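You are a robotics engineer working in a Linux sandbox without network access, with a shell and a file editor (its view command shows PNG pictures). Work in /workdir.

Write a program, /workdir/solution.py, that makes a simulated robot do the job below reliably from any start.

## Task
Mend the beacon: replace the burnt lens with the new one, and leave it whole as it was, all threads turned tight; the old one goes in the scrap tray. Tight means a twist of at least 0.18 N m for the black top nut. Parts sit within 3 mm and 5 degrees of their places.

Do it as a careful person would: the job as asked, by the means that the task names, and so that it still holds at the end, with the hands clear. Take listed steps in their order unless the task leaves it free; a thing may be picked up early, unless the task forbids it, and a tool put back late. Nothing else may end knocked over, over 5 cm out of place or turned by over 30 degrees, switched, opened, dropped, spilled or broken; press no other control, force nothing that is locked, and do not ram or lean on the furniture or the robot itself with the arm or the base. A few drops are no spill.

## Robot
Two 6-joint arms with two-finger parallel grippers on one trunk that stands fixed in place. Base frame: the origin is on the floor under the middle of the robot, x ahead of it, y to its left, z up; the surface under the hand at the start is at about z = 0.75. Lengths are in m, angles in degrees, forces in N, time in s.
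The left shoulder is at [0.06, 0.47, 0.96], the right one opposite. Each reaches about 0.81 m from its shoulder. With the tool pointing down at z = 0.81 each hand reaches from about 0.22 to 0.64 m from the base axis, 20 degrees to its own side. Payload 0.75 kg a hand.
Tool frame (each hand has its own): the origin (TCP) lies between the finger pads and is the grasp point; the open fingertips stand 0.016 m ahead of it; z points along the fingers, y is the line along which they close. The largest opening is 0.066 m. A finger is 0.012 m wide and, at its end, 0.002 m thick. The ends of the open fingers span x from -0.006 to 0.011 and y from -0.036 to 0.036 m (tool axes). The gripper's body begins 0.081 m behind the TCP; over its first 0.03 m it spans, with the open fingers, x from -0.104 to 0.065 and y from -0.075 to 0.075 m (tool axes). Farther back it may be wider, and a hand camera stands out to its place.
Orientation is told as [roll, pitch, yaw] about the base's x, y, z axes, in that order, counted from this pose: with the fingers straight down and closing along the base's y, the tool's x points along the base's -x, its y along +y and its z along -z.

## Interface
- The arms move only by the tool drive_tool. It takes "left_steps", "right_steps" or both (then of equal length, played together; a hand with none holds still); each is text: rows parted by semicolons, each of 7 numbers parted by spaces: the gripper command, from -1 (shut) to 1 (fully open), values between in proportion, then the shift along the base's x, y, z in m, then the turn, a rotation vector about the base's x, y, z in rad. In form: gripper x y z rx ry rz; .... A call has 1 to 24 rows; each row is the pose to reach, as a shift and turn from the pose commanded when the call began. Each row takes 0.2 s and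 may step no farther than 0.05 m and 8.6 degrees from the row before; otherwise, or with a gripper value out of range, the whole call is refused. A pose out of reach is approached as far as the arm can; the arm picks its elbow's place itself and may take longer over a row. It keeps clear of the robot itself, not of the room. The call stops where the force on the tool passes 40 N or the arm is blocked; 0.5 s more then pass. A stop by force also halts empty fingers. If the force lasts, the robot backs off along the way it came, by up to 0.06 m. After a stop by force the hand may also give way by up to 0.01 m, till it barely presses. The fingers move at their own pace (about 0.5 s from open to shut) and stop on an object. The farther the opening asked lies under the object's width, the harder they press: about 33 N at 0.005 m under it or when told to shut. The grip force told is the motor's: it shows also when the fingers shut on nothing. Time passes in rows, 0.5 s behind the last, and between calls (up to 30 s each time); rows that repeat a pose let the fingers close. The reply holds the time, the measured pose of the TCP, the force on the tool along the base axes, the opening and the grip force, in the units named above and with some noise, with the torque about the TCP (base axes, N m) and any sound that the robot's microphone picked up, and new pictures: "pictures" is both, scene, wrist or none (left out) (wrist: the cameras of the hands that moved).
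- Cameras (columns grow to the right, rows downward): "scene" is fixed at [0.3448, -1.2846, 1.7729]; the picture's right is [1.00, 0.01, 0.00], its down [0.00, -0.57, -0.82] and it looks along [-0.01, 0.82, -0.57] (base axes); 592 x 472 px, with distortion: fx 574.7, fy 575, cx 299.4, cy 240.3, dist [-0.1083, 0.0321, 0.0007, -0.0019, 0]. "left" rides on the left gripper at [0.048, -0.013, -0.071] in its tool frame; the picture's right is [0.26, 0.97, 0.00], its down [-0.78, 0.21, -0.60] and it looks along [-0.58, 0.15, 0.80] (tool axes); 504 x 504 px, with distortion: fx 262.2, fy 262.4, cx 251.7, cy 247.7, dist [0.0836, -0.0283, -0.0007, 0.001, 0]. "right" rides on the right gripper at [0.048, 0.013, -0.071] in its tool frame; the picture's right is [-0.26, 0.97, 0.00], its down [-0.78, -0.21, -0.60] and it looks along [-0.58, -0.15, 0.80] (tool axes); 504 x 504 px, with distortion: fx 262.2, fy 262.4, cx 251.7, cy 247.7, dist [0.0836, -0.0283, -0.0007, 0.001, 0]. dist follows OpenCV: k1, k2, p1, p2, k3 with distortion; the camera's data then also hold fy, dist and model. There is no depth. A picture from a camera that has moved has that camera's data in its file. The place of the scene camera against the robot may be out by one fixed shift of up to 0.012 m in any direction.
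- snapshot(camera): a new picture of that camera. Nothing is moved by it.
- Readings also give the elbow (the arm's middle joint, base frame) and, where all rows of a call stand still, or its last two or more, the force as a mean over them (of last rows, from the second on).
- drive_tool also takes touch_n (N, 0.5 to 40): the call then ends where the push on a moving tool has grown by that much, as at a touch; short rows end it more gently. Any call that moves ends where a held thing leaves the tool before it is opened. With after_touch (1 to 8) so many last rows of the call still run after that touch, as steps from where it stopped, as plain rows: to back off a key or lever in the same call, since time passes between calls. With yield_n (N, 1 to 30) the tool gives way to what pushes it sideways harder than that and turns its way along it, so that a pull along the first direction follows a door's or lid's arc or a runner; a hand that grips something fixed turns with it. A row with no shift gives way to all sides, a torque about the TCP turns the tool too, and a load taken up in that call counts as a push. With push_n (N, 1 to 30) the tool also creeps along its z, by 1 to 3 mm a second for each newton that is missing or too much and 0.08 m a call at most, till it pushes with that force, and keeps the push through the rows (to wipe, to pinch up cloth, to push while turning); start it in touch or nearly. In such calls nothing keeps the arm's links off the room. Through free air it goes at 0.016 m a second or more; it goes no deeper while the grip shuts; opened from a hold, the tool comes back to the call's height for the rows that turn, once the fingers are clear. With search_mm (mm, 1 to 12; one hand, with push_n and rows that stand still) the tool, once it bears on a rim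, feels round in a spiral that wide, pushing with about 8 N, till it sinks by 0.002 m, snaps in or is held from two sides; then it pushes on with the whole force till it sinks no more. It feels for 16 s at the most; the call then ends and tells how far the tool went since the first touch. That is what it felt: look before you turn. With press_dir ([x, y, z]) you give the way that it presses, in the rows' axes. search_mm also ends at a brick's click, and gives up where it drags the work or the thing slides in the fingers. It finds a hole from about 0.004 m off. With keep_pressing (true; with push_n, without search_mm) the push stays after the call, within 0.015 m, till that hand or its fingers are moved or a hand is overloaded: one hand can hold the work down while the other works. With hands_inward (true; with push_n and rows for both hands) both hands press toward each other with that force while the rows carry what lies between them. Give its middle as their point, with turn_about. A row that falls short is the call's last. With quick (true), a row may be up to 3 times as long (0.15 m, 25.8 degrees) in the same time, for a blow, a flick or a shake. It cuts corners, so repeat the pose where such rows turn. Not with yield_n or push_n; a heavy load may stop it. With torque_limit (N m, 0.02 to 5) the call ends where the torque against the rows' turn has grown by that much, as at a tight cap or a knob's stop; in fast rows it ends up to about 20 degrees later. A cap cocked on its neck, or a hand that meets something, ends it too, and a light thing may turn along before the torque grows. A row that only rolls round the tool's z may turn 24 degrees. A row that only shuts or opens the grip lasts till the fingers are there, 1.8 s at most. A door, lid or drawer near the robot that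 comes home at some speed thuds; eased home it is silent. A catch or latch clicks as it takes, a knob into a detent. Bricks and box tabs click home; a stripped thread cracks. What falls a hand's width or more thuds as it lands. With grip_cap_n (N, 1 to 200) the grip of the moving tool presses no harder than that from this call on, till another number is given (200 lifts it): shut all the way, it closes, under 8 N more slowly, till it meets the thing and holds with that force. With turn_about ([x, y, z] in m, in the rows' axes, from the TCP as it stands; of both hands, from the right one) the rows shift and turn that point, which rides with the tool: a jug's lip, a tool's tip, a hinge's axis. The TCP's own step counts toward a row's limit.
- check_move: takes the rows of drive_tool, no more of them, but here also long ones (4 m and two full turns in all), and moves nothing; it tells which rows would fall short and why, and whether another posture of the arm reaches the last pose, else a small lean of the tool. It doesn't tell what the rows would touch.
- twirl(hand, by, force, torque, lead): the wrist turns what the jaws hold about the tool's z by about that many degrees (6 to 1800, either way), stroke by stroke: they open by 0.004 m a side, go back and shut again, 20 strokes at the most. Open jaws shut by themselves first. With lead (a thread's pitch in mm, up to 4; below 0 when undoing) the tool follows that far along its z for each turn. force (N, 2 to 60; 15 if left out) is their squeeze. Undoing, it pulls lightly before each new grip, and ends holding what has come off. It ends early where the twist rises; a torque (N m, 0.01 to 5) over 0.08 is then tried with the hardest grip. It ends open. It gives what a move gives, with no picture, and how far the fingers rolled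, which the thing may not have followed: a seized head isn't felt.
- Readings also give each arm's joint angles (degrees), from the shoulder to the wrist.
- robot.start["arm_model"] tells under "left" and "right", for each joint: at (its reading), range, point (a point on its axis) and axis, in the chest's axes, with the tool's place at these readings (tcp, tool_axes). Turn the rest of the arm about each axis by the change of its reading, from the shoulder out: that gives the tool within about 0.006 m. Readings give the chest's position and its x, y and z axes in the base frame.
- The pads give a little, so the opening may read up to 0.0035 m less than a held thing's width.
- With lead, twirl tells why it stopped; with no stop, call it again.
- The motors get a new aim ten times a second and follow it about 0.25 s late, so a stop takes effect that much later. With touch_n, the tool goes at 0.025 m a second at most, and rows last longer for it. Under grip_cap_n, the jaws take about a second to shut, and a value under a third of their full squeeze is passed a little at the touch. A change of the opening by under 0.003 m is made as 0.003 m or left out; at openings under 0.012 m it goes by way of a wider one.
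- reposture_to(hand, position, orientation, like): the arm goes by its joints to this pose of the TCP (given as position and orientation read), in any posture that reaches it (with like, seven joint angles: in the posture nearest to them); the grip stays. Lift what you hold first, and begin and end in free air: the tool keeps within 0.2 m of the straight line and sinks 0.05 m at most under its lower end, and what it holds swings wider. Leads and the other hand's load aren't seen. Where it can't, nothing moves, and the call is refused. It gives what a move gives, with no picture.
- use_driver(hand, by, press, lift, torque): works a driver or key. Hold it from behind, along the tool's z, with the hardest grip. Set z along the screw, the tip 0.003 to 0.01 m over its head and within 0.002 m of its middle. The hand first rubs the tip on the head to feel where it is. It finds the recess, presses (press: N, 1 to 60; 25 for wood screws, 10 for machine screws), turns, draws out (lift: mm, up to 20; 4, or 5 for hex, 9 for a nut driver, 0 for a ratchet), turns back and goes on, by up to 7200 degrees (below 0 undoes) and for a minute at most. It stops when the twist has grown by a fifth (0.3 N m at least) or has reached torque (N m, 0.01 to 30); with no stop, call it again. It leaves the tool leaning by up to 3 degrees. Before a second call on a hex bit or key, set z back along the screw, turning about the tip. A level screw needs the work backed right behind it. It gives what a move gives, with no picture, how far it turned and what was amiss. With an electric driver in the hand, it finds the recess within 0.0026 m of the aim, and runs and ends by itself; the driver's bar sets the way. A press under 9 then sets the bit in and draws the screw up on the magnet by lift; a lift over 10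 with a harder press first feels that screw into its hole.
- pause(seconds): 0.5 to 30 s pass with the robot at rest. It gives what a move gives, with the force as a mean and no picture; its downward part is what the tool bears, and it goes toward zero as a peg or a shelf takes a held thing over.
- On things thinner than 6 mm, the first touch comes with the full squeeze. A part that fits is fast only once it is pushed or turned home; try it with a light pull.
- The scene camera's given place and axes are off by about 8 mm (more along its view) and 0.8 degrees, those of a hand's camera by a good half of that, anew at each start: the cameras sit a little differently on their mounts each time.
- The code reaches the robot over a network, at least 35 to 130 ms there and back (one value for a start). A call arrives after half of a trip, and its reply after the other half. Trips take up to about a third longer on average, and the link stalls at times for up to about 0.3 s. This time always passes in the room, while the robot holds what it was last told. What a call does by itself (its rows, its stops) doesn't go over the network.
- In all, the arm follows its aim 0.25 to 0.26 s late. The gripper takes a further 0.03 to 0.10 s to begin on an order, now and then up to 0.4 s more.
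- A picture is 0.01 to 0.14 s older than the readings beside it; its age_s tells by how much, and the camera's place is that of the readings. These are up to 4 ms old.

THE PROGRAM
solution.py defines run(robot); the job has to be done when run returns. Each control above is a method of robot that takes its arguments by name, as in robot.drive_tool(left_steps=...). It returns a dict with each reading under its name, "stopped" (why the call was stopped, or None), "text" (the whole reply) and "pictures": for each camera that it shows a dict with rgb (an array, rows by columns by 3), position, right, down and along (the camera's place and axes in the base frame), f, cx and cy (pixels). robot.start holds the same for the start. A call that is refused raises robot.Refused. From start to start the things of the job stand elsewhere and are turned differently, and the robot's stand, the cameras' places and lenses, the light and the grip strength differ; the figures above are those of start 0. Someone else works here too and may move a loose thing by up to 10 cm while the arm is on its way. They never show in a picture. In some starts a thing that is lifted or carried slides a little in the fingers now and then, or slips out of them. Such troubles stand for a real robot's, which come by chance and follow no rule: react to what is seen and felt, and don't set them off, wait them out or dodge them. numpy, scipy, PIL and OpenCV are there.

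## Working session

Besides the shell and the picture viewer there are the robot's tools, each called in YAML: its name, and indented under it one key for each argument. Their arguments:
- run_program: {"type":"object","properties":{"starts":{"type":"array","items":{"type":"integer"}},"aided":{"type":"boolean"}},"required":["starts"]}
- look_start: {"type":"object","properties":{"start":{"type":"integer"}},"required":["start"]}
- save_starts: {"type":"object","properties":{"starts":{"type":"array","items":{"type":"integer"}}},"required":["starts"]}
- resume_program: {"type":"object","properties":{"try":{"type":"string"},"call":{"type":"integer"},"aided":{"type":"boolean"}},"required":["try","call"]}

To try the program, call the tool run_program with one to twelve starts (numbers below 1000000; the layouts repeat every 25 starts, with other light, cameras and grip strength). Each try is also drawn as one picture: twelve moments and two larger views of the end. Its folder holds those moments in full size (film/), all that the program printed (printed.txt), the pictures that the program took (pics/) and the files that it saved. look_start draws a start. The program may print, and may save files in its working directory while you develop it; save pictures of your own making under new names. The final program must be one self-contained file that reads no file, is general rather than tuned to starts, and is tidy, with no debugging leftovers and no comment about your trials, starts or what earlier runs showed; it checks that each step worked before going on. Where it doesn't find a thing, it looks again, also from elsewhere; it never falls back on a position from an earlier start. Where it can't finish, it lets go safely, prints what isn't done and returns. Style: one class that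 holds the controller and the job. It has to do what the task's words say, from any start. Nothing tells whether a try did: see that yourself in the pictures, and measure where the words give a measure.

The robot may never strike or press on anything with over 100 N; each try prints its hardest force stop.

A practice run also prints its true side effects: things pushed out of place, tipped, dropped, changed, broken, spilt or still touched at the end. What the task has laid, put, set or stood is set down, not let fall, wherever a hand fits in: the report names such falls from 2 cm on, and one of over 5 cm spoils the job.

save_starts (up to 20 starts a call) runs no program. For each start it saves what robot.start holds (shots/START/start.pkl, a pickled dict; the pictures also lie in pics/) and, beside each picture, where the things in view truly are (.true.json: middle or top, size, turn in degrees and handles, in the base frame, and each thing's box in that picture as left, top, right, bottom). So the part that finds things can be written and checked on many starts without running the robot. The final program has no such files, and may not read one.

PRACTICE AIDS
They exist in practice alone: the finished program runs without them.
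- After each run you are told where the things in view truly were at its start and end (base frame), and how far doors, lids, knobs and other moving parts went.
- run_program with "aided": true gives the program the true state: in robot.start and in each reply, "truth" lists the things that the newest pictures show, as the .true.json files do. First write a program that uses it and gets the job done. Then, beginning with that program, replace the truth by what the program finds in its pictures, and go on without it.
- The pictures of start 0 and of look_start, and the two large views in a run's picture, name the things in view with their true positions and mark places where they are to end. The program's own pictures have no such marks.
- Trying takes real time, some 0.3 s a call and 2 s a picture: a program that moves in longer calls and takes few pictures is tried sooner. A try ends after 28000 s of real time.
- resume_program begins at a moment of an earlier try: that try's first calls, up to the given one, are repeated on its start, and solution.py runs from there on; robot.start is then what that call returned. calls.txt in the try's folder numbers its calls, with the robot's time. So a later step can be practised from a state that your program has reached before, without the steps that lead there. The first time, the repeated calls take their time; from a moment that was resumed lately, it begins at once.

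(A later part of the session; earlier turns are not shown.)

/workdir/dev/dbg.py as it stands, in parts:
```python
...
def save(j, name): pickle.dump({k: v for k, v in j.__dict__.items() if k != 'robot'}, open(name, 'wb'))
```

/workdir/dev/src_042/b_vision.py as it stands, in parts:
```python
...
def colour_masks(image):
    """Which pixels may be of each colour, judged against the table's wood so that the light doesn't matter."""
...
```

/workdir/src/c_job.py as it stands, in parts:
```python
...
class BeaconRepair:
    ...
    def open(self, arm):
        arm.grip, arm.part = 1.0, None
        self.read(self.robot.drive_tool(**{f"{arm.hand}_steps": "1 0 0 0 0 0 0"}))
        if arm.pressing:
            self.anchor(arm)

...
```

```bash
cd /workdir && python - <<'EOF'
from PIL import Image
import glob
fs=['runs/043_start312/pics/000_left.png','runs/022_start2/pics/000_left.png','runs/026_start26/pics/000_left.png','runs/043_start62/pics/000_left.png',
'runs/043_start312/pics/000_right.png','runs/043_start37/pics/000_left.png','runs/043_start87/pics/000_left.png','runs/029_start218/pics/000_right.png']
W=Image.new('RGB',(378*4,378*2))
for i,f in enumerate(fs): W.paste(Image.open(f).resize((378,378)),(378*(i%4),378*(i//4)))
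W.save('v/p312.png')
EOF
cat runs/043_start312/pics/000_left.json; ls -d runs/*_start2 runs/*_start26
```

```text
{"position": [0.3025, 0.3037, 1.1993], "right": [-0.2558, 0.9666, 0.0131], "down": [0.787, 0.2004, 0.5836], "along": [0.5615, 0.1595, -0.812], "f": 262.2, "cx": 251.7, "cy": 247.7, "fy": 262.4, "dist": [0.0836, -0.0283, -0.0007, 0.001, 0], "model": "radial", "age_s": 0.04}runs/004_start2
runs/014_start2
runs/015_start2
runs/016_start2
runs/017_start2
runs/018_start2
runs/022_start2
runs/026_start26
```

View /workdir/v/p312.png

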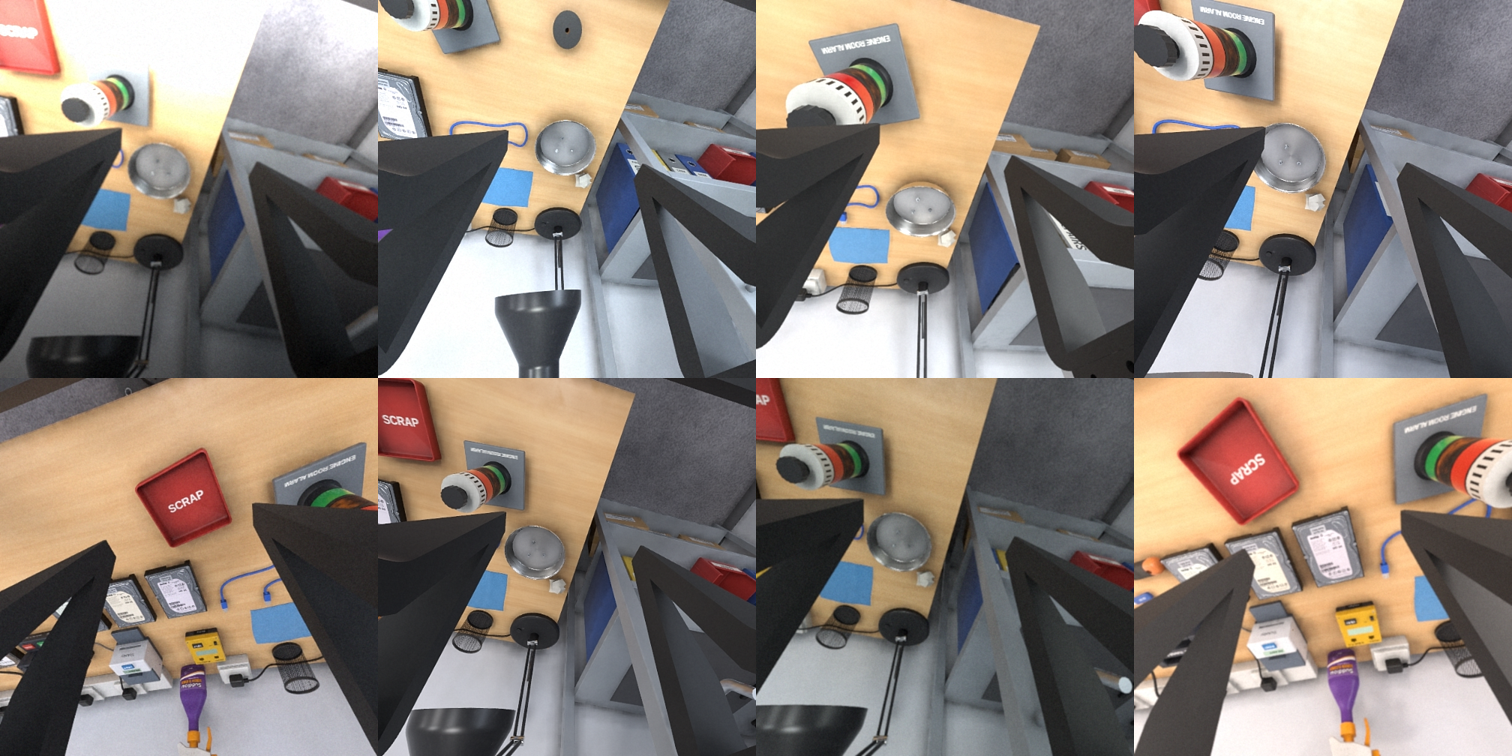

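save_starts:
  starts: [1000,1001,1002,1003,1004,1005,1006,1007,1008,1009,1010,1011,1012,1013,1014,1015,1016,1017,1018,1019]

```text
shots/1000: start.pkl, pics/000_scene.true.json, pics/000_right.true.json, pics/000_left.true.json
shots/1001: start.pkl, pics/000_scene.true.json, pics/000_right.true.json, pics/000_left.true.json
shots/1002: start.pkl, pics/000_scene.true.json, pics/000_right.true.json, pics/000_left.true.json
shots/1003: start.pkl, pics/000_scene.true.json, pics/000_right.true.json, pics/000_left.true.json
shots/1004: start.pkl, pics/000_scene.true.json, pics/000_right.true.json, pics/000_left.true.json
shots/1005: start.pkl, pics/000_scene.true.json, pics/000_right.true.json, pics/000_left.true.json
shots/1006: start.pkl, pics/000_scene.true.json, pics/000_right.true.json, pics/000_left.true.json
shots/1007: start.pkl, pics/000_scene.true.json, pics/000_right.true.json, pics/000_left.true.json
shots/1008: start.pkl, pics/000_scene.true.json, pics/000_right.true.json, pics/000_left.true.json
shots/1009: start.pkl, pics/000_scene.true.json, pics/000_right.true.json, pics/000_left.true.json
shots/1010: start.pkl, pics/000_scene.true.json, pics/000_right.true.json, pics/000_left.true.json
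shots/1011: start.pkl, pics/000_scene.true.json, pics/000_right.true.json, pics/000_left.true.json
shots/1012: start.pkl, pics/000_scene.true.json, pics/000_right.true.json, pics/000_left.true.json
shots/1013: start.pkl, pics/000_scene.true.json, pics/000_right.true.json, pics/000_left.true.json
shots/1014: start.pkl, pics/000_scene.true.json, pics/000_right.true.json, pics/000_left.true.json
shots/1015: start.pkl, pics/000_scene.true.json, pics/000_right.true.json, pics/000_left.true.json
shots/1016: start.pkl, pics/000_scene.true.json, pics/000_right.true.json, pics/000_left.true.json
shots/1017: start.pkl, pics/000_scene.true.json, pics/000_right.true.json, pics/000_left.true.json
shots/1018: start.pkl, pics/000_scene.true.json, pics/000_right.true.json, pics/000_left.true.json
shots/1019: start.pkl, pics/000_scene.true.json, pics/000_right.true.json, pics/000_left.true.json
```

```bash
cd /workdir; ls shots/1000 shots/1000/pics; du -sh shots/1000; df -h . | tail -1
```

```text
shots/1000:
pics
start.pkl

shots/1000/pics:
000_left.json
000_left.png
000_left.true.json
000_right.json
000_right.png
000_right.true.json
000_scene.json
000_scene.png
000_scene.true.json
3.4M	shots/1000
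/dev/vda        252G  7.8G   74G  10% /
```

save_starts:
  starts: [1020,1021,1022,1023,1024,1025,1026,1027,1028,1029,1030,1031,1032,1033,1034,1035,1036,1037,1038,1039]

```text
shots/1020: start.pkl, pics/000_scene.true.json, pics/000_right.true.json, pics/000_left.true.json
shots/1021: start.pkl, pics/000_scene.true.json, pics/000_right.true.json, pics/000_left.true.json
shots/1022: start.pkl, pics/000_scene.true.json, pics/000_right.true.json, pics/000_left.true.json
shots/1023: start.pkl, pics/000_scene.true.json, pics/000_right.true.json, pics/000_left.true.json
shots/1024: start.pkl, pics/000_scene.true.json, pics/000_right.true.json, pics/000_left.true.json
shots/1025: start.pkl, pics/000_scene.true.json, pics/000_right.true.json, pics/000_left.true.json
shots/1026: start.pkl, pics/000_scene.true.json, pics/000_right.true.json, pics/000_left.true.json
shots/1027: start.pkl, pics/000_scene.true.json, pics/000_right.true.json, pics/000_left.true.json
shots/1028: start.pkl, pics/000_scene.true.json, pics/000_right.true.json, pics/000_left.true.json
shots/1029: start.pkl, pics/000_scene.true.json, pics/000_right.true.json, pics/000_left.true.json
shots/1030: start.pkl, pics/000_scene.true.json, pics/000_right.true.json, pics/000_left.true.json
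shots/1031: start.pkl, pics/000_scene.true.json, pics/000_right.true.json, pics/000_left.true.json
shots/1032: start.pkl, pics/000_scene.true.json, pics/000_right.true.json, pics/000_left.true.json
shots/1033: start.pkl, pics/000_scene.true.json, pics/000_right.true.json, pics/000_left.true.json
shots/1034: start.pkl, pics/000_scene.true.json, pics/000_right.true.json, pics/000_left.true.json
shots/1035: start.pkl, pics/000_scene.true.json, pics/000_right.true.json, pics/000_left.true.json
shots/1036: start.pkl, pics/000_scene.true.json, pics/000_right.true.json, pics/000_left.true.json
shots/1037: start.pkl, pics/000_scene.true.json, pics/000_right.true.json, pics/000_left.true.json
shots/1038: start.pkl, pics/000_scene.true.json, pics/000_right.true.json, pics/000_left.true.json
shots/1039: start.pkl, pics/000_scene.true.json, pics/000_right.true.json, pics/000_left.true.json
```

save_starts:
  starts: [1040,1041,1042,1043,1044,1045,1046,1047,1048,1049,1050,1051,1052,1053,1054,1055,1056,1057,1058,1059]

```text
shots/1040: start.pkl, pics/000_scene.true.json, pics/000_right.true.json, pics/000_left.true.json
shots/1041: start.pkl, pics/000_scene.true.json, pics/000_right.true.json, pics/000_left.true.json
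shots/1042: start.pkl, pics/000_scene.true.json, pics/000_right.true.json, pics/000_left.true.json
shots/1043: start.pkl, pics/000_scene.true.json, pics/000_right.true.json, pics/000_left.true.json
shots/1044: start.pkl, pics/000_scene.true.json, pics/000_right.true.json, pics/000_left.true.json
shots/1045: start.pkl, pics/000_scene.true.json, pics/000_right.true.json, pics/000_left.true.json
shots/1046: start.pkl, pics/000_scene.true.json, pics/000_right.true.json, pics/000_left.true.json
shots/1047: start.pkl, pics/000_scene.true.json, pics/000_right.true.json, pics/000_left.true.json
shots/1048: start.pkl, pics/000_scene.true.json, pics/000_right.true.json, pics/000_left.true.json
shots/1049: start.pkl, pics/000_scene.true.json, pics/000_right.true.json, pics/000_left.true.json
shots/1050: start.pkl, pics/000_scene.true.json, pics/000_right.true.json, pics/000_left.true.json
shots/1051: start.pkl, pics/000_scene.true.json, pics/000_right.true.json, pics/000_left.true.json
shots/1052: start.pkl, pics/000_scene.true.json, pics/000_right.true.json, pics/000_left.true.json
shots/1053: start.pkl, pics/000_scene.true.json, pics/000_right.true.json, pics/000_left.true.json
shots/1054: start.pkl, pics/000_scene.true.json, pics/000_right.true.json, pics/000_left.true.json
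shots/1055: start.pkl, pics/000_scene.true.json, pics/000_right.true.json, pics/000_left.true.json
shots/1056: start.pkl, pics/000_scene.true.json, pics/000_right.true.json, pics/000_left.true.json
shots/1057: start.pkl, pics/000_scene.true.json, pics/000_right.true.json, pics/000_left.true.json
shots/1058: start.pkl, pics/000_scene.true.json, pics/000_right.true.json, pics/000_left.true.json
shots/1059: start.pkl, pics/000_scene.true.json, pics/000_right.true.json, pics/000_left.true.json
```

save_starts:
  starts: [1060,1061,1062,1063,1064,1065,1066,1067,1068,1069,1070,1071,1072,1073,1074,1075,1076,1077,1078,1079]

```text
shots/1060: start.pkl, pics/000_scene.true.json, pics/000_right.true.json, pics/000_left.true.json
shots/1061: start.pkl, pics/000_scene.true.json, pics/000_right.true.json, pics/000_left.true.json
shots/1062: start.pkl, pics/000_scene.true.json, pics/000_right.true.json, pics/000_left.true.json
shots/1063: start.pkl, pics/000_scene.true.json, pics/000_right.true.json, pics/000_left.true.json
shots/1064: start.pkl, pics/000_scene.true.json, pics/000_right.true.json, pics/000_left.true.json
shots/1065: start.pkl, pics/000_scene.true.json, pics/000_right.true.json, pics/000_left.true.json
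shots/1066: start.pkl, pics/000_scene.true.json, pics/000_right.true.json, pics/000_left.true.json
shots/1067: start.pkl, pics/000_scene.true.json, pics/000_right.true.json, pics/000_left.true.json
shots/1068: start.pkl, pics/000_scene.true.json, pics/000_right.true.json, pics/000_left.true.json
shots/1069: start.pkl, pics/000_scene.true.json, pics/000_right.true.json, pics/000_left.true.json
shots/1070: start.pkl, pics/000_scene.true.json, pics/000_right.true.json, pics/000_left.true.json
shots/1071: start.pkl, pics/000_scene.true.json, pics/000_right.true.json, pics/000_left.true.json
shots/1072: start.pkl, pics/000_scene.true.json, pics/000_right.true.json, pics/000_left.true.json
shots/1073: start.pkl, pics/000_scene.true.json, pics/000_right.true.json, pics/000_left.true.json
shots/1074: start.pkl, pics/000_scene.true.json, pics/000_right.true.json, pics/000_left.true.json
shots/1075: start.pkl, pics/000_scene.true.json, pics/000_right.true.json, pics/000_left.true.json
shots/1076: start.pkl, pics/000_scene.true.json, pics/000_right.true.json, pics/000_left.true.json
shots/1077: start.pkl, pics/000_scene.true.json, pics/000_right.true.json, pics/000_left.true.json
shots/1078: start.pkl, pics/000_scene.true.json, pics/000_right.true.json, pics/000_left.true.json
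shots/1079: start.pkl, pics/000_scene.true.json, pics/000_right.true.json, pics/000_left.true.json
```

save_starts:
  starts: [1080,1081,1082,1083,1084,1085,1086,1087,1088,1089,1090,1091,1092,1093,1094,1095,1096,1097,1098,1099]

```text
shots/1080: start.pkl, pics/000_scene.true.json, pics/000_right.true.json, pics/000_left.true.json
shots/1081: start.pkl, pics/000_scene.true.json, pics/000_right.true.json, pics/000_left.true.json
shots/1082: start.pkl, pics/000_scene.true.json, pics/000_right.true.json, pics/000_left.true.json
shots/1083: start.pkl, pics/000_scene.true.json, pics/000_right.true.json, pics/000_left.true.json
shots/1084: start.pkl, pics/000_scene.true.json, pics/000_right.true.json, pics/000_left.true.json
shots/1085: start.pkl, pics/000_scene.true.json, pics/000_right.true.json, pics/000_left.true.json
shots/1086: start.pkl, pics/000_scene.true.json, pics/000_right.true.json, pics/000_left.true.json
shots/1087: start.pkl, pics/000_scene.true.json, pics/000_right.true.json, pics/000_left.true.json
shots/1088: start.pkl, pics/000_scene.true.json, pics/000_right.true.json, pics/000_left.true.json
shots/1089: start.pkl, pics/000_scene.true.json, pics/000_right.true.json, pics/000_left.true.json
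shots/1090: start.pkl, pics/000_scene.true.json, pics/000_right.true.json, pics/000_left.true.json
shots/1091: start.pkl, pics/000_scene.true.json, pics/000_right.true.json, pics/000_left.true.json
shots/1092: start.pkl, pics/000_scene.true.json, pics/000_right.true.json, pics/000_left.true.json
shots/1093: start.pkl, pics/000_scene.true.json, pics/000_right.true.json, pics/000_left.true.json
shots/1094: start.pkl, pics/000_scene.true.json, pics/000_right.true.json, pics/000_left.true.json
shots/1095: start.pkl, pics/000_scene.true.json, pics/000_right.true.json, pics/000_left.true.json
shots/1096: start.pkl, pics/000_scene.true.json, pics/000_right.true.json, pics/000_left.true.json
shots/1097: start.pkl, pics/000_scene.true.json, pics/000_right.true.json, pics/000_left.true.json
shots/1098: start.pkl, pics/000_scene.true.json, pics/000_right.true.json, pics/000_left.true.json
shots/1099: start.pkl, pics/000_scene.true.json, pics/000_right.true.json, pics/000_left.true.json
```

save_starts:
  starts: [1100,1101,1102,1103,1104,1105,1106,1107,1108,1109,1110,1111,1112,1113,1114,1115,1116,1117,1118,1119]

```text
shots/1100: start.pkl, pics/000_scene.true.json, pics/000_right.true.json, pics/000_left.true.json
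shots/1101: start.pkl, pics/000_scene.true.json, pics/000_right.true.json, pics/000_left.true.json
shots/1102: start.pkl, pics/000_scene.true.json, pics/000_right.true.json, pics/000_left.true.json
shots/1103: start.pkl, pics/000_scene.true.json, pics/000_right.true.json, pics/000_left.true.json
shots/1104: start.pkl, pics/000_scene.true.json, pics/000_right.true.json, pics/000_left.true.json
shots/1105: start.pkl, pics/000_scene.true.json, pics/000_right.true.json, pics/000_left.true.json
shots/1106: start.pkl, pics/000_scene.true.json, pics/000_right.true.json, pics/000_left.true.json
shots/1107: start.pkl, pics/000_scene.true.json, pics/000_right.true.json, pics/000_left.true.json
shots/1108: start.pkl, pics/000_scene.true.json, pics/000_right.true.json, pics/000_left.true.json
shots/1109: start.pkl, pics/000_scene.true.json, pics/000_right.true.json, pics/000_left.true.json
shots/1110: start.pkl, pics/000_scene.true.json, pics/000_right.true.json, pics/000_left.true.json
shots/1111: start.pkl, pics/000_scene.true.json, pics/000_right.true.json, pics/000_left.true.json
shots/1112: start.pkl, pics/000_scene.true.json, pics/000_right.true.json, pics/000_left.true.json
shots/1113: start.pkl, pics/000_scene.true.json, pics/000_right.true.json, pics/000_left.true.json
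shots/1114: start.pkl, pics/000_scene.true.json, pics/000_right.true.json, pics/000_left.true.json
shots/1115: start.pkl, pics/000_scene.true.json, pics/000_right.true.json, pics/000_left.true.json
shots/1116: start.pkl, pics/000_scene.true.json, pics/000_right.true.json, pics/000_left.true.json
shots/1117: start.pkl, pics/000_scene.true.json, pics/000_right.true.json, pics/000_left.true.json
shots/1118: start.pkl, pics/000_scene.true.json, pics/000_right.true.json, pics/000_left.true.json
shots/1119: start.pkl, pics/000_scene.true.json, pics/000_right.true.json, pics/000_left.true.json
```

save_starts:
  starts: [1120,1121,1122,1123,1124,1125,1126,1127,1128,1129,1130,1131,1132,1133,1134,1135,1136,1137,1138,1139]

```text
shots/1120: start.pkl, pics/000_scene.true.json, pics/000_right.true.json, pics/000_left.true.json
shots/1121: start.pkl, pics/000_scene.true.json, pics/000_right.true.json, pics/000_left.true.json
shots/1122: start.pkl, pics/000_scene.true.json, pics/000_right.true.json, pics/000_left.true.json
shots/1123: start.pkl, pics/000_scene.true.json, pics/000_right.true.json, pics/000_left.true.json
shots/1124: start.pkl, pics/000_scene.true.json, pics/000_right.true.json, pics/000_left.true.json
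shots/1125: start.pkl, pics/000_scene.true.json, pics/000_right.true.json, pics/000_left.true.json
shots/1126: start.pkl, pics/000_scene.true.json, pics/000_right.true.json, pics/000_left.true.json
shots/1127: start.pkl, pics/000_scene.true.json, pics/000_right.true.json, pics/000_left.true.json
shots/1128: start.pkl, pics/000_scene.true.json, pics/000_right.true.json, pics/000_left.true.json
shots/1129: start.pkl, pics/000_scene.true.json, pics/000_right.true.json, pics/000_left.true.json
shots/1130: start.pkl, pics/000_scene.true.json, pics/000_right.true.json, pics/000_left.true.json
shots/1131: start.pkl, pics/000_scene.true.json, pics/000_right.true.json, pics/000_left.true.json
shots/1132: start.pkl, pics/000_scene.true.json, pics/000_right.true.json, pics/000_left.true.json
shots/1133: start.pkl, pics/000_scene.true.json, pics/000_right.true.json, pics/000_left.true.json
shots/1134: start.pkl, pics/000_scene.true.json, pics/000_right.true.json, pics/000_left.true.json
shots/1135: start.pkl, pics/000_scene.true.json, pics/000_right.true.json, pics/000_left.true.json
shots/1136: start.pkl, pics/000_scene.true.json, pics/000_right.true.json, pics/000_left.true.json
shots/1137: start.pkl, pics/000_scene.true.json, pics/000_right.true.json, pics/000_left.true.json
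shots/1138: start.pkl, pics/000_scene.true.json, pics/000_right.true.json, pics/000_left.true.json
shots/1139: start.pkl, pics/000_scene.true.json, pics/000_right.true.json, pics/000_left.true.json
```

```bash
cd /workdir; cmp solution.py dev/final_042.py && echo same; cat > dev/shade2.py <<'EOF'
import glob,re,numpy as np,cv2
rows=[]
for f in sorted(glob.glob('shots/*/pics/000_left.png')+glob.glob('shots/*/pics/000_right.png')+glob.glob('shots/*/pics/000_scene.png'))+['runs/043_start312/pics/000_left.png','runs/043_start312/pics/000_right.png']:
    im=cv2.GaussianBlur(cv2.imread(f)[...,::-1].astype(np.float32),(0,0),1.0)[::4,::4]
    r,g,b=np.moveaxis(im,-1,0)
    warm=(r>1.3*b)&(r<2.6*b)&(g>1.1*b)&(r>1.05*g)&(r<1.7*g)&(g>50)
    y,x=np.nonzero(warm)
    if len(x)<50: rows.append((9,0,0,0,0,0,f)); continue
    A=np.c_[np.ones(len(x)),x/im.shape[1]-0.5,y/im.shape[0]-0.5]; v=np.log(b[warm]+6); w=np.ones(len(x))
    for _ in range(8):
        c=np.linalg.lstsq(A*w[:,None],v*w,rcond=None)[0]; w=1/(1+((v-A@c)/0.08)**2)
    rows.append((np.hypot(c[1],c[2]),c[1],c[2],warm.mean(),(im[:im.shape[0]//2,:,1]>250).mean(),np.median(g[warm]),f))
hand=[r for r in rows if 'scene' not in r[-1]]; sc=[r for r in rows if 'scene' in r[-1]]
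for R in (hand,sc):
    R.sort(reverse=True)
    for r in R[:14 if R is hand else 6]: print('slope %.2f (%.2f %.2f) warm %.2f clip %.3f g %.0f'%r[:6],r[6])
    print(len(R),np.percentile([r[0] for r in R],[50,75,90,95,99]).round(2))
hand.sort(key=lambda r:-r[4]); print('most clipped')
for r in hand[:8]: print('slope %.2f (%.2f %.2f) warm %.2f clip %.3f g %.0f'%r[:6],r[6])
hand.sort(key=lambda r:r[5]); print('darkest')
for r in hand[:6]: print('slope %.2f (%.2f %.2f) warm %.2f clip %.3f g %.0f'%r[:6],r[6])
hand.sort(key=lambda r:r[3]); print('least warm')
for r in hand[:6]: print('slope %.2f (%.2f %.2f) warm %.2f clip %.3f g %.0f'%r[:6],r[6])
EOF
python dev/shade2.py
```

```text
same
slope 1.57 (-1.55 0.28) warm 0.06 clip 0.000 g 161 shots/1120/pics/000_left.png
slope 1.06 (0.05 -1.06) warm 0.07 clip 0.345 g 158 runs/043_start312/pics/000_left.png
slope 0.92 (0.54 -0.74) warm 0.20 clip 0.000 g 165 shots/1012/pics/000_left.png
slope 0.79 (-0.20 -0.76) warm 0.18 clip 0.000 g 172 shots/19/pics/000_left.png
slope 0.73 (-0.36 -0.64) warm 0.31 clip 0.000 g 174 shots/1091/pics/000_right.png
slope 0.73 (0.27 -0.68) warm 0.19 clip 0.000 g 190 shots/1087/pics/000_left.png
slope 0.73 (0.00 -0.73) warm 0.29 clip 0.000 g 171 shots/1041/pics/000_left.png
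slope 0.72 (-0.35 -0.63) warm 0.30 clip 0.000 g 168 shots/21/pics/000_right.png
slope 0.70 (0.28 -0.64) warm 0.19 clip 0.000 g 178 shots/1112/pics/000_left.png
slope 0.69 (-0.36 -0.59) warm 0.33 clip 0.000 g 153 shots/1032/pics/000_right.png
slope 0.69 (-0.31 -0.61) warm 0.33 clip 0.000 g 184 shots/1066/pics/000_right.png
slope 0.69 (-0.14 -0.67) warm 0.34 clip 0.001 g 198 shots/1016/pics/000_left.png
slope 0.67 (-0.39 -0.54) warm 0.38 clip 0.000 g 181 shots/1092/pics/000_right.png
slope 0.66 (-0.16 -0.64) warm 0.35 clip 0.000 g 168 shots/1041/pics/000_right.png
332 [0.4  0.49 0.6  0.64 0.77]
slope 1.30 (-0.27 -1.27) warm 0.14 clip 0.000 g 152 shots/1134/pics/000_scene.png
slope 1.27 (-1.26 -0.14) warm 0.16 clip 0.000 g 139 shots/21/pics/000_scene.png
slope 1.20 (-0.49 1.09) warm 0.13 clip 0.000 g 178 shots/1092/pics/000_scene.png
slope 1.19 (-0.28 -1.16) warm 0.17 clip 0.000 g 156 shots/1063/pics/000_scene.png
slope 1.09 (0.89 -0.64) warm 0.18 clip 0.000 g 136 shots/1032/pics/000_scene.png
slope 1.01 (-0.17 -1.00) warm 0.18 clip 0.000 g 138 shots/1059/pics/000_scene.png
165 [0.46 0.65 0.79 0.94 1.23]
most clipped
slope 1.06 (0.05 -1.06) warm 0.07 clip 0.345 g 158 runs/043_start312/pics/000_left.png
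slope 0.40 (-0.22 -0.34) warm 0.30 clip 0.225 g 213 shots/1009/pics/000_right.png
slope 0.65 (-0.08 -0.64) warm 0.17 clip 0.199 g 216 shots/1132/pics/000_left.png
slope 0.41 (-0.17 -0.38) warm 0.22 clip 0.144 g 212 shots/1103/pics/000_left.png
slope 0.19 (0.02 -0.19) warm 0.26 clip 0.108 g 222 shots/1129/pics/000_left.png
slope 0.42 (-0.31 -0.27) warm 0.33 clip 0.056 g 210 shots/1069/pics/000_right.png
slope 0.26 (-0.17 -0.19) warm 0.29 clip 0.044 g 213 shots/1120/pics/000_right.png
slope 0.34 (-0.12 -0.32) warm 0.20 clip 0.041 g 212 shots/1082/pics/000_left.png
darkest
slope 0.46 (-0.07 -0.45) warm 0.29 clip 0.000 g 107 shots/1078/pics/000_left.png
slope 0.27 (-0.04 -0.27) warm 0.13 clip 0.000 g 117 shots/1114/pics/000_left.png
slope 0.48 (-0.40 -0.27) warm 0.23 clip 0.000 g 123 shots/1032/pics/000_left.png
slope 0.25 (-0.05 -0.24) warm 0.26 clip 0.000 g 125 shots/9/pics/000_left.png
slope 0.45 (-0.34 -0.29) warm 0.37 clip 0.000 g 125 shots/1018/pics/000_right.png
slope 0.28 (-0.21 -0.18) warm 0.40 clip 0.000 g 126 shots/10/pics/000_right.png
least warm
slope 1.57 (-1.55 0.28) warm 0.06 clip 0.000 g 161 shots/1120/pics/000_left.png
slope 0.38 (0.12 0.36) warm 0.07 clip 0.000 g 141 shots/1095/pics/000_right.png
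slope 1.06 (0.05 -1.06) warm 0.07 clip 0.345 g 158 runs/043_start312/pics/000_left.png
slope 0.57 (0.15 -0.55) warm 0.11 clip 0.000 g 179 shots/1015/pics/000_left.png
slope 0.27 (-0.04 -0.27) warm 0.13 clip 0.000 g 117 shots/1114/pics/000_left.png
slope 0.25 (-0.02 -0.25) warm 0.13 clip 0.002 g 216 shots/15/pics/000_left.png
```

```bash
cd /workdir && python - <<'EOF'
from PIL import Image, ImageDraw
fs=['1120/left','1012/left','1009/right','1132/left','1103/left','1129/left','1095/right','1078/left','1015/left','1114/left','1069/right','1091/right']
W=Image.new('RGB',(378*4,378*3))
for i,f in enumerate(fs):
    n,h=f.split('/'); im=Image.open(f'shots/{n}/pics/000_{h}.png').resize((378,378)); ImageDraw.Draw(im).text((4,360),f,fill=(0,255,0)); W.paste(im,(378*(i%4),378*(i//4)))
W.save('v/p312.png')
EOF
```

```text
(no output)
```

View /workdir/v/p312.png

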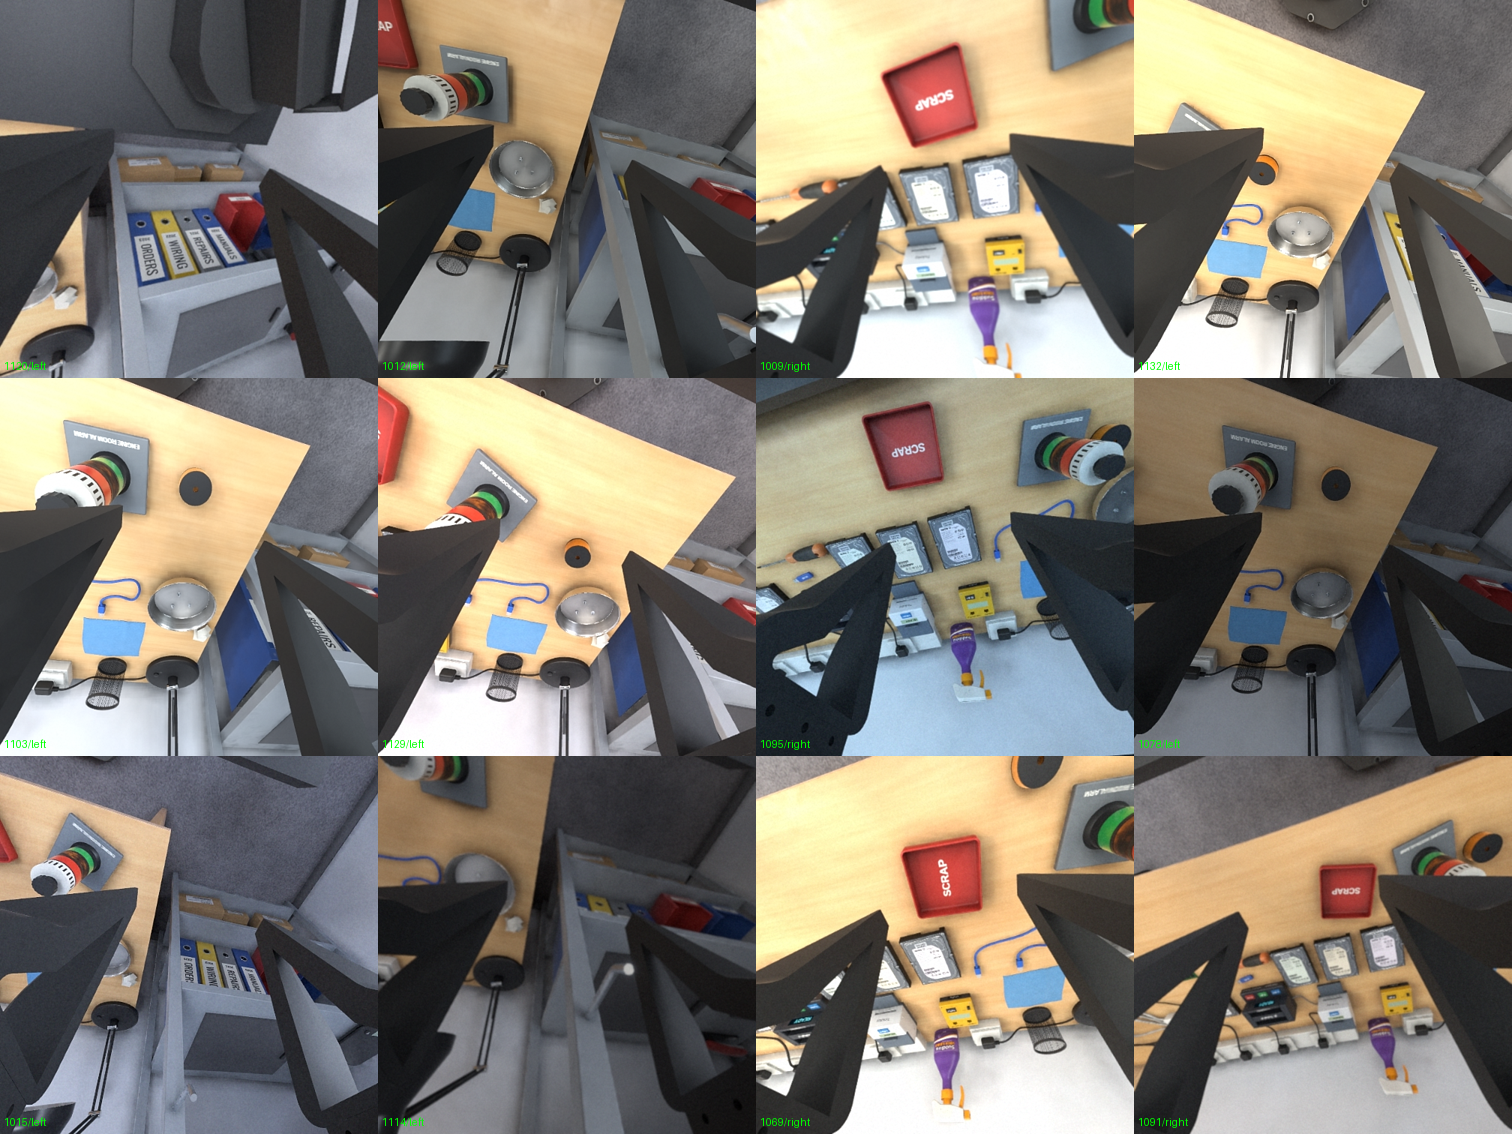

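```bash
cd /workdir && cat > dev/masks.py <<'EOF'
import sys,numpy as np,cv2,importlib
sys.path.insert(0,'/workdir'); import solution as S
from PIL import Image, ImageDraw
fs=['runs/043_start312/pics/035_left.png','runs/043_start312/pics/044_left.png','runs/043_start312/pics/016_left.png']+[f'shots/{n}/pics/000_{h}.png' for n,h in ((1009,'right'),(1132,'left'),(1103,'left'),(1129,'left'),(1095,'right'),(1078,'left'),(1120,'left'),(1114,'left'),(1091,'right'))]
if len(sys.argv)>1: fs=sys.argv[1:]
COL=[(200,160,100),(0,220,0),(255,0,0),(255,140,0),(110,50,0),(255,255,255),(90,120,200),(60,0,80),(50,50,50)]
W=Image.new('RGB',(378*4,378*((len(fs)+3)//4)))
for i,f in enumerate(fs):
    im=cv2.GaussianBlur(cv2.imread(f)[...,::-1].astype(np.float32),(0,0),0.7); M=S.colour_masks(im)
    out=np.zeros(im.shape,np.uint8)
    for k in (8,7,5,6,4,3,2,1,0): out[M[k]]=COL[k]
    W.paste(Image.fromarray(out).resize((378,378)),(378*(i%4),378*(i//4)))
W.save('v/masks.png')
EOF
python dev/masks.py; python - <<'EOF'
import cv2,numpy as np
for f,pts in (('runs/043_start312/pics/016_left.png',[(y,210) for y in range(20,350,25)]),('shots/1132/pics/000_left.png',[(y,230) for y in range(90,330,30)]),('shots/1095/pics/000_right.png',[(y,290) for y in range(20,300,60)]),('shots/1009/pics/000_right.png',[(y,100) for y in range(10,220,40)])):
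    im=cv2.blur(cv2.imread(f)[...,::-1],(5,5)); print(f,[tuple(int(v) for v in im[p]) for p in pts])
EOF
```

```text
runs/043_start312/pics/016_left.png [(254, 254, 254), (255, 254, 254), (254, 254, 255), (254, 254, 253), (254, 254, 205), (253, 232, 169), (252, 202, 145), (249, 199, 142), (227, 180, 127), (211, 171, 122), (192, 154, 109), (171, 135, 94), (70, 111, 144), (63, 98, 128)]
shots/1132/pics/000_left.png [(255, 251, 181), (255, 244, 170), (255, 250, 176), (254, 231, 160), (255, 209, 144), (248, 194, 129), (174, 133, 88), (197, 193, 186)]
shots/1095/pics/000_right.png [(176, 171, 149), (180, 175, 149), (184, 177, 146), (79, 92, 101), (164, 158, 127)]
shots/1009/pics/000_right.png [(255, 247, 197), (254, 254, 200), (254, 255, 211), (254, 254, 209), (255, 255, 198), (255, 255, 194)]
```

View /workdir/v/masks.png

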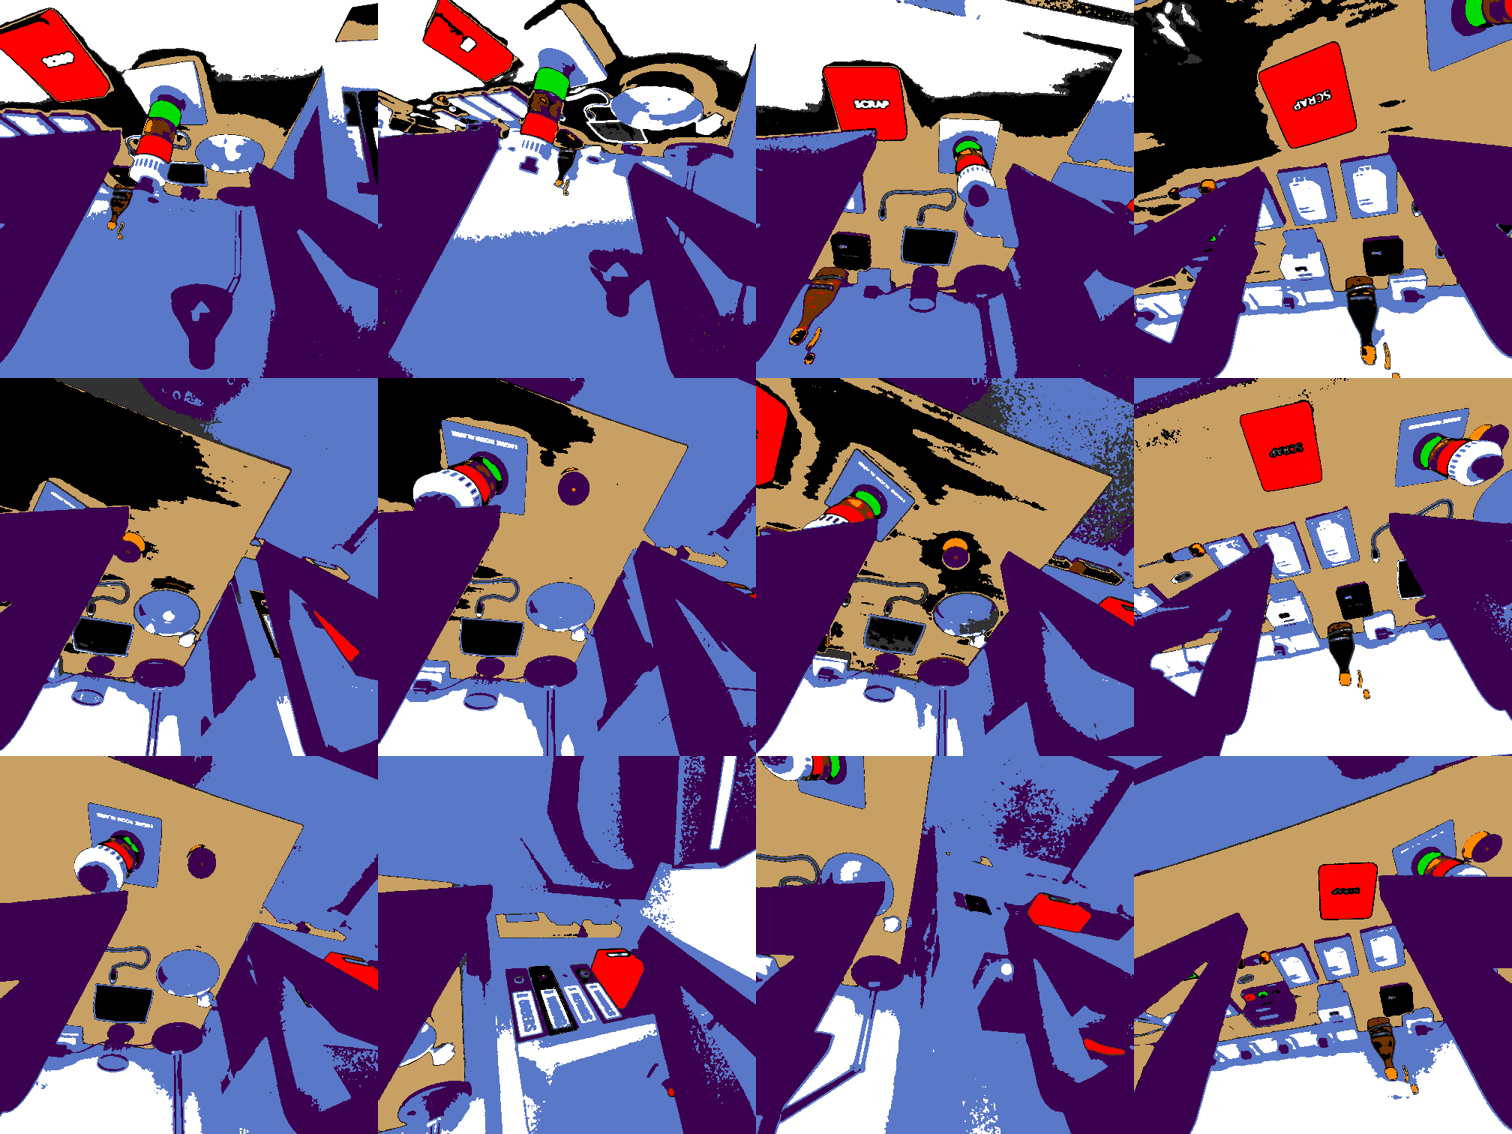

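```bash
cd /workdir && cat > dev/cast.py <<'EOF'
import glob,numpy as np,cv2
R=[]
for f in sorted(glob.glob('shots/*/pics/000_right.png')+glob.glob('shots/*/pics/000_left.png')):
    im=cv2.GaussianBlur(cv2.imread(f)[...,::-1].astype(np.float32),(0,0),1.0)[::4,::4]
    r,g,b=np.moveaxis(im,-1,0)
    ok=(im.max(-1)<250)&(g>50)
    low=im[100:]; k=(low.max(-1)<250)&(low.min(-1)>60)
    if k.sum()<30: continue
    n=np.median(low[k]/low[k][:,2:],0)
    w=ok&(r>1.3*n[0]*b)&(r<2.6*n[0]*b)&(g>1.1*n[1]*b)&(r>1.05*n[0]/n[1]*g)&(r<1.7*g)
    if w.sum()<50: print('few',f); continue
    h=np.median(im[w]/im[w][:,2:],0); R.append((h[0],h[1],h[0]/h[1],n[0],n[1],n[0]/n[1]))
R=np.array(R); print(len(R)); np.set_printoptions(precision=2,suppress=True)
print('   wood r/b g/b r/g   neutral r/b g/b r/g')
for p in (0,0.5,1,5,50,95,99,99.5,100): print(p,np.percentile(R,p,axis=0))
EOF
python dev/cast.py
```

```text
330
   wood r/b g/b r/g   neutral r/b g/b r/g
0 [1.25 1.21 1.04 0.74 0.88 0.84]
0.5 [1.43 1.25 1.1  0.81 0.89 0.89]
1 [1.46 1.27 1.14 0.84 0.9  0.92]
5 [1.51 1.29 1.16 0.87 0.92 0.94]
50 [1.69 1.38 1.23 0.96 0.97 0.99]
95 [1.9  1.47 1.3  1.07 1.03 1.04]
99 [2.02 1.5  1.36 1.13 1.05 1.09]
99.5 [2.06 1.51 1.37 1.16 1.06 1.11]
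100 [2.34 1.57 1.49 1.31 1.09 1.2 ]
```

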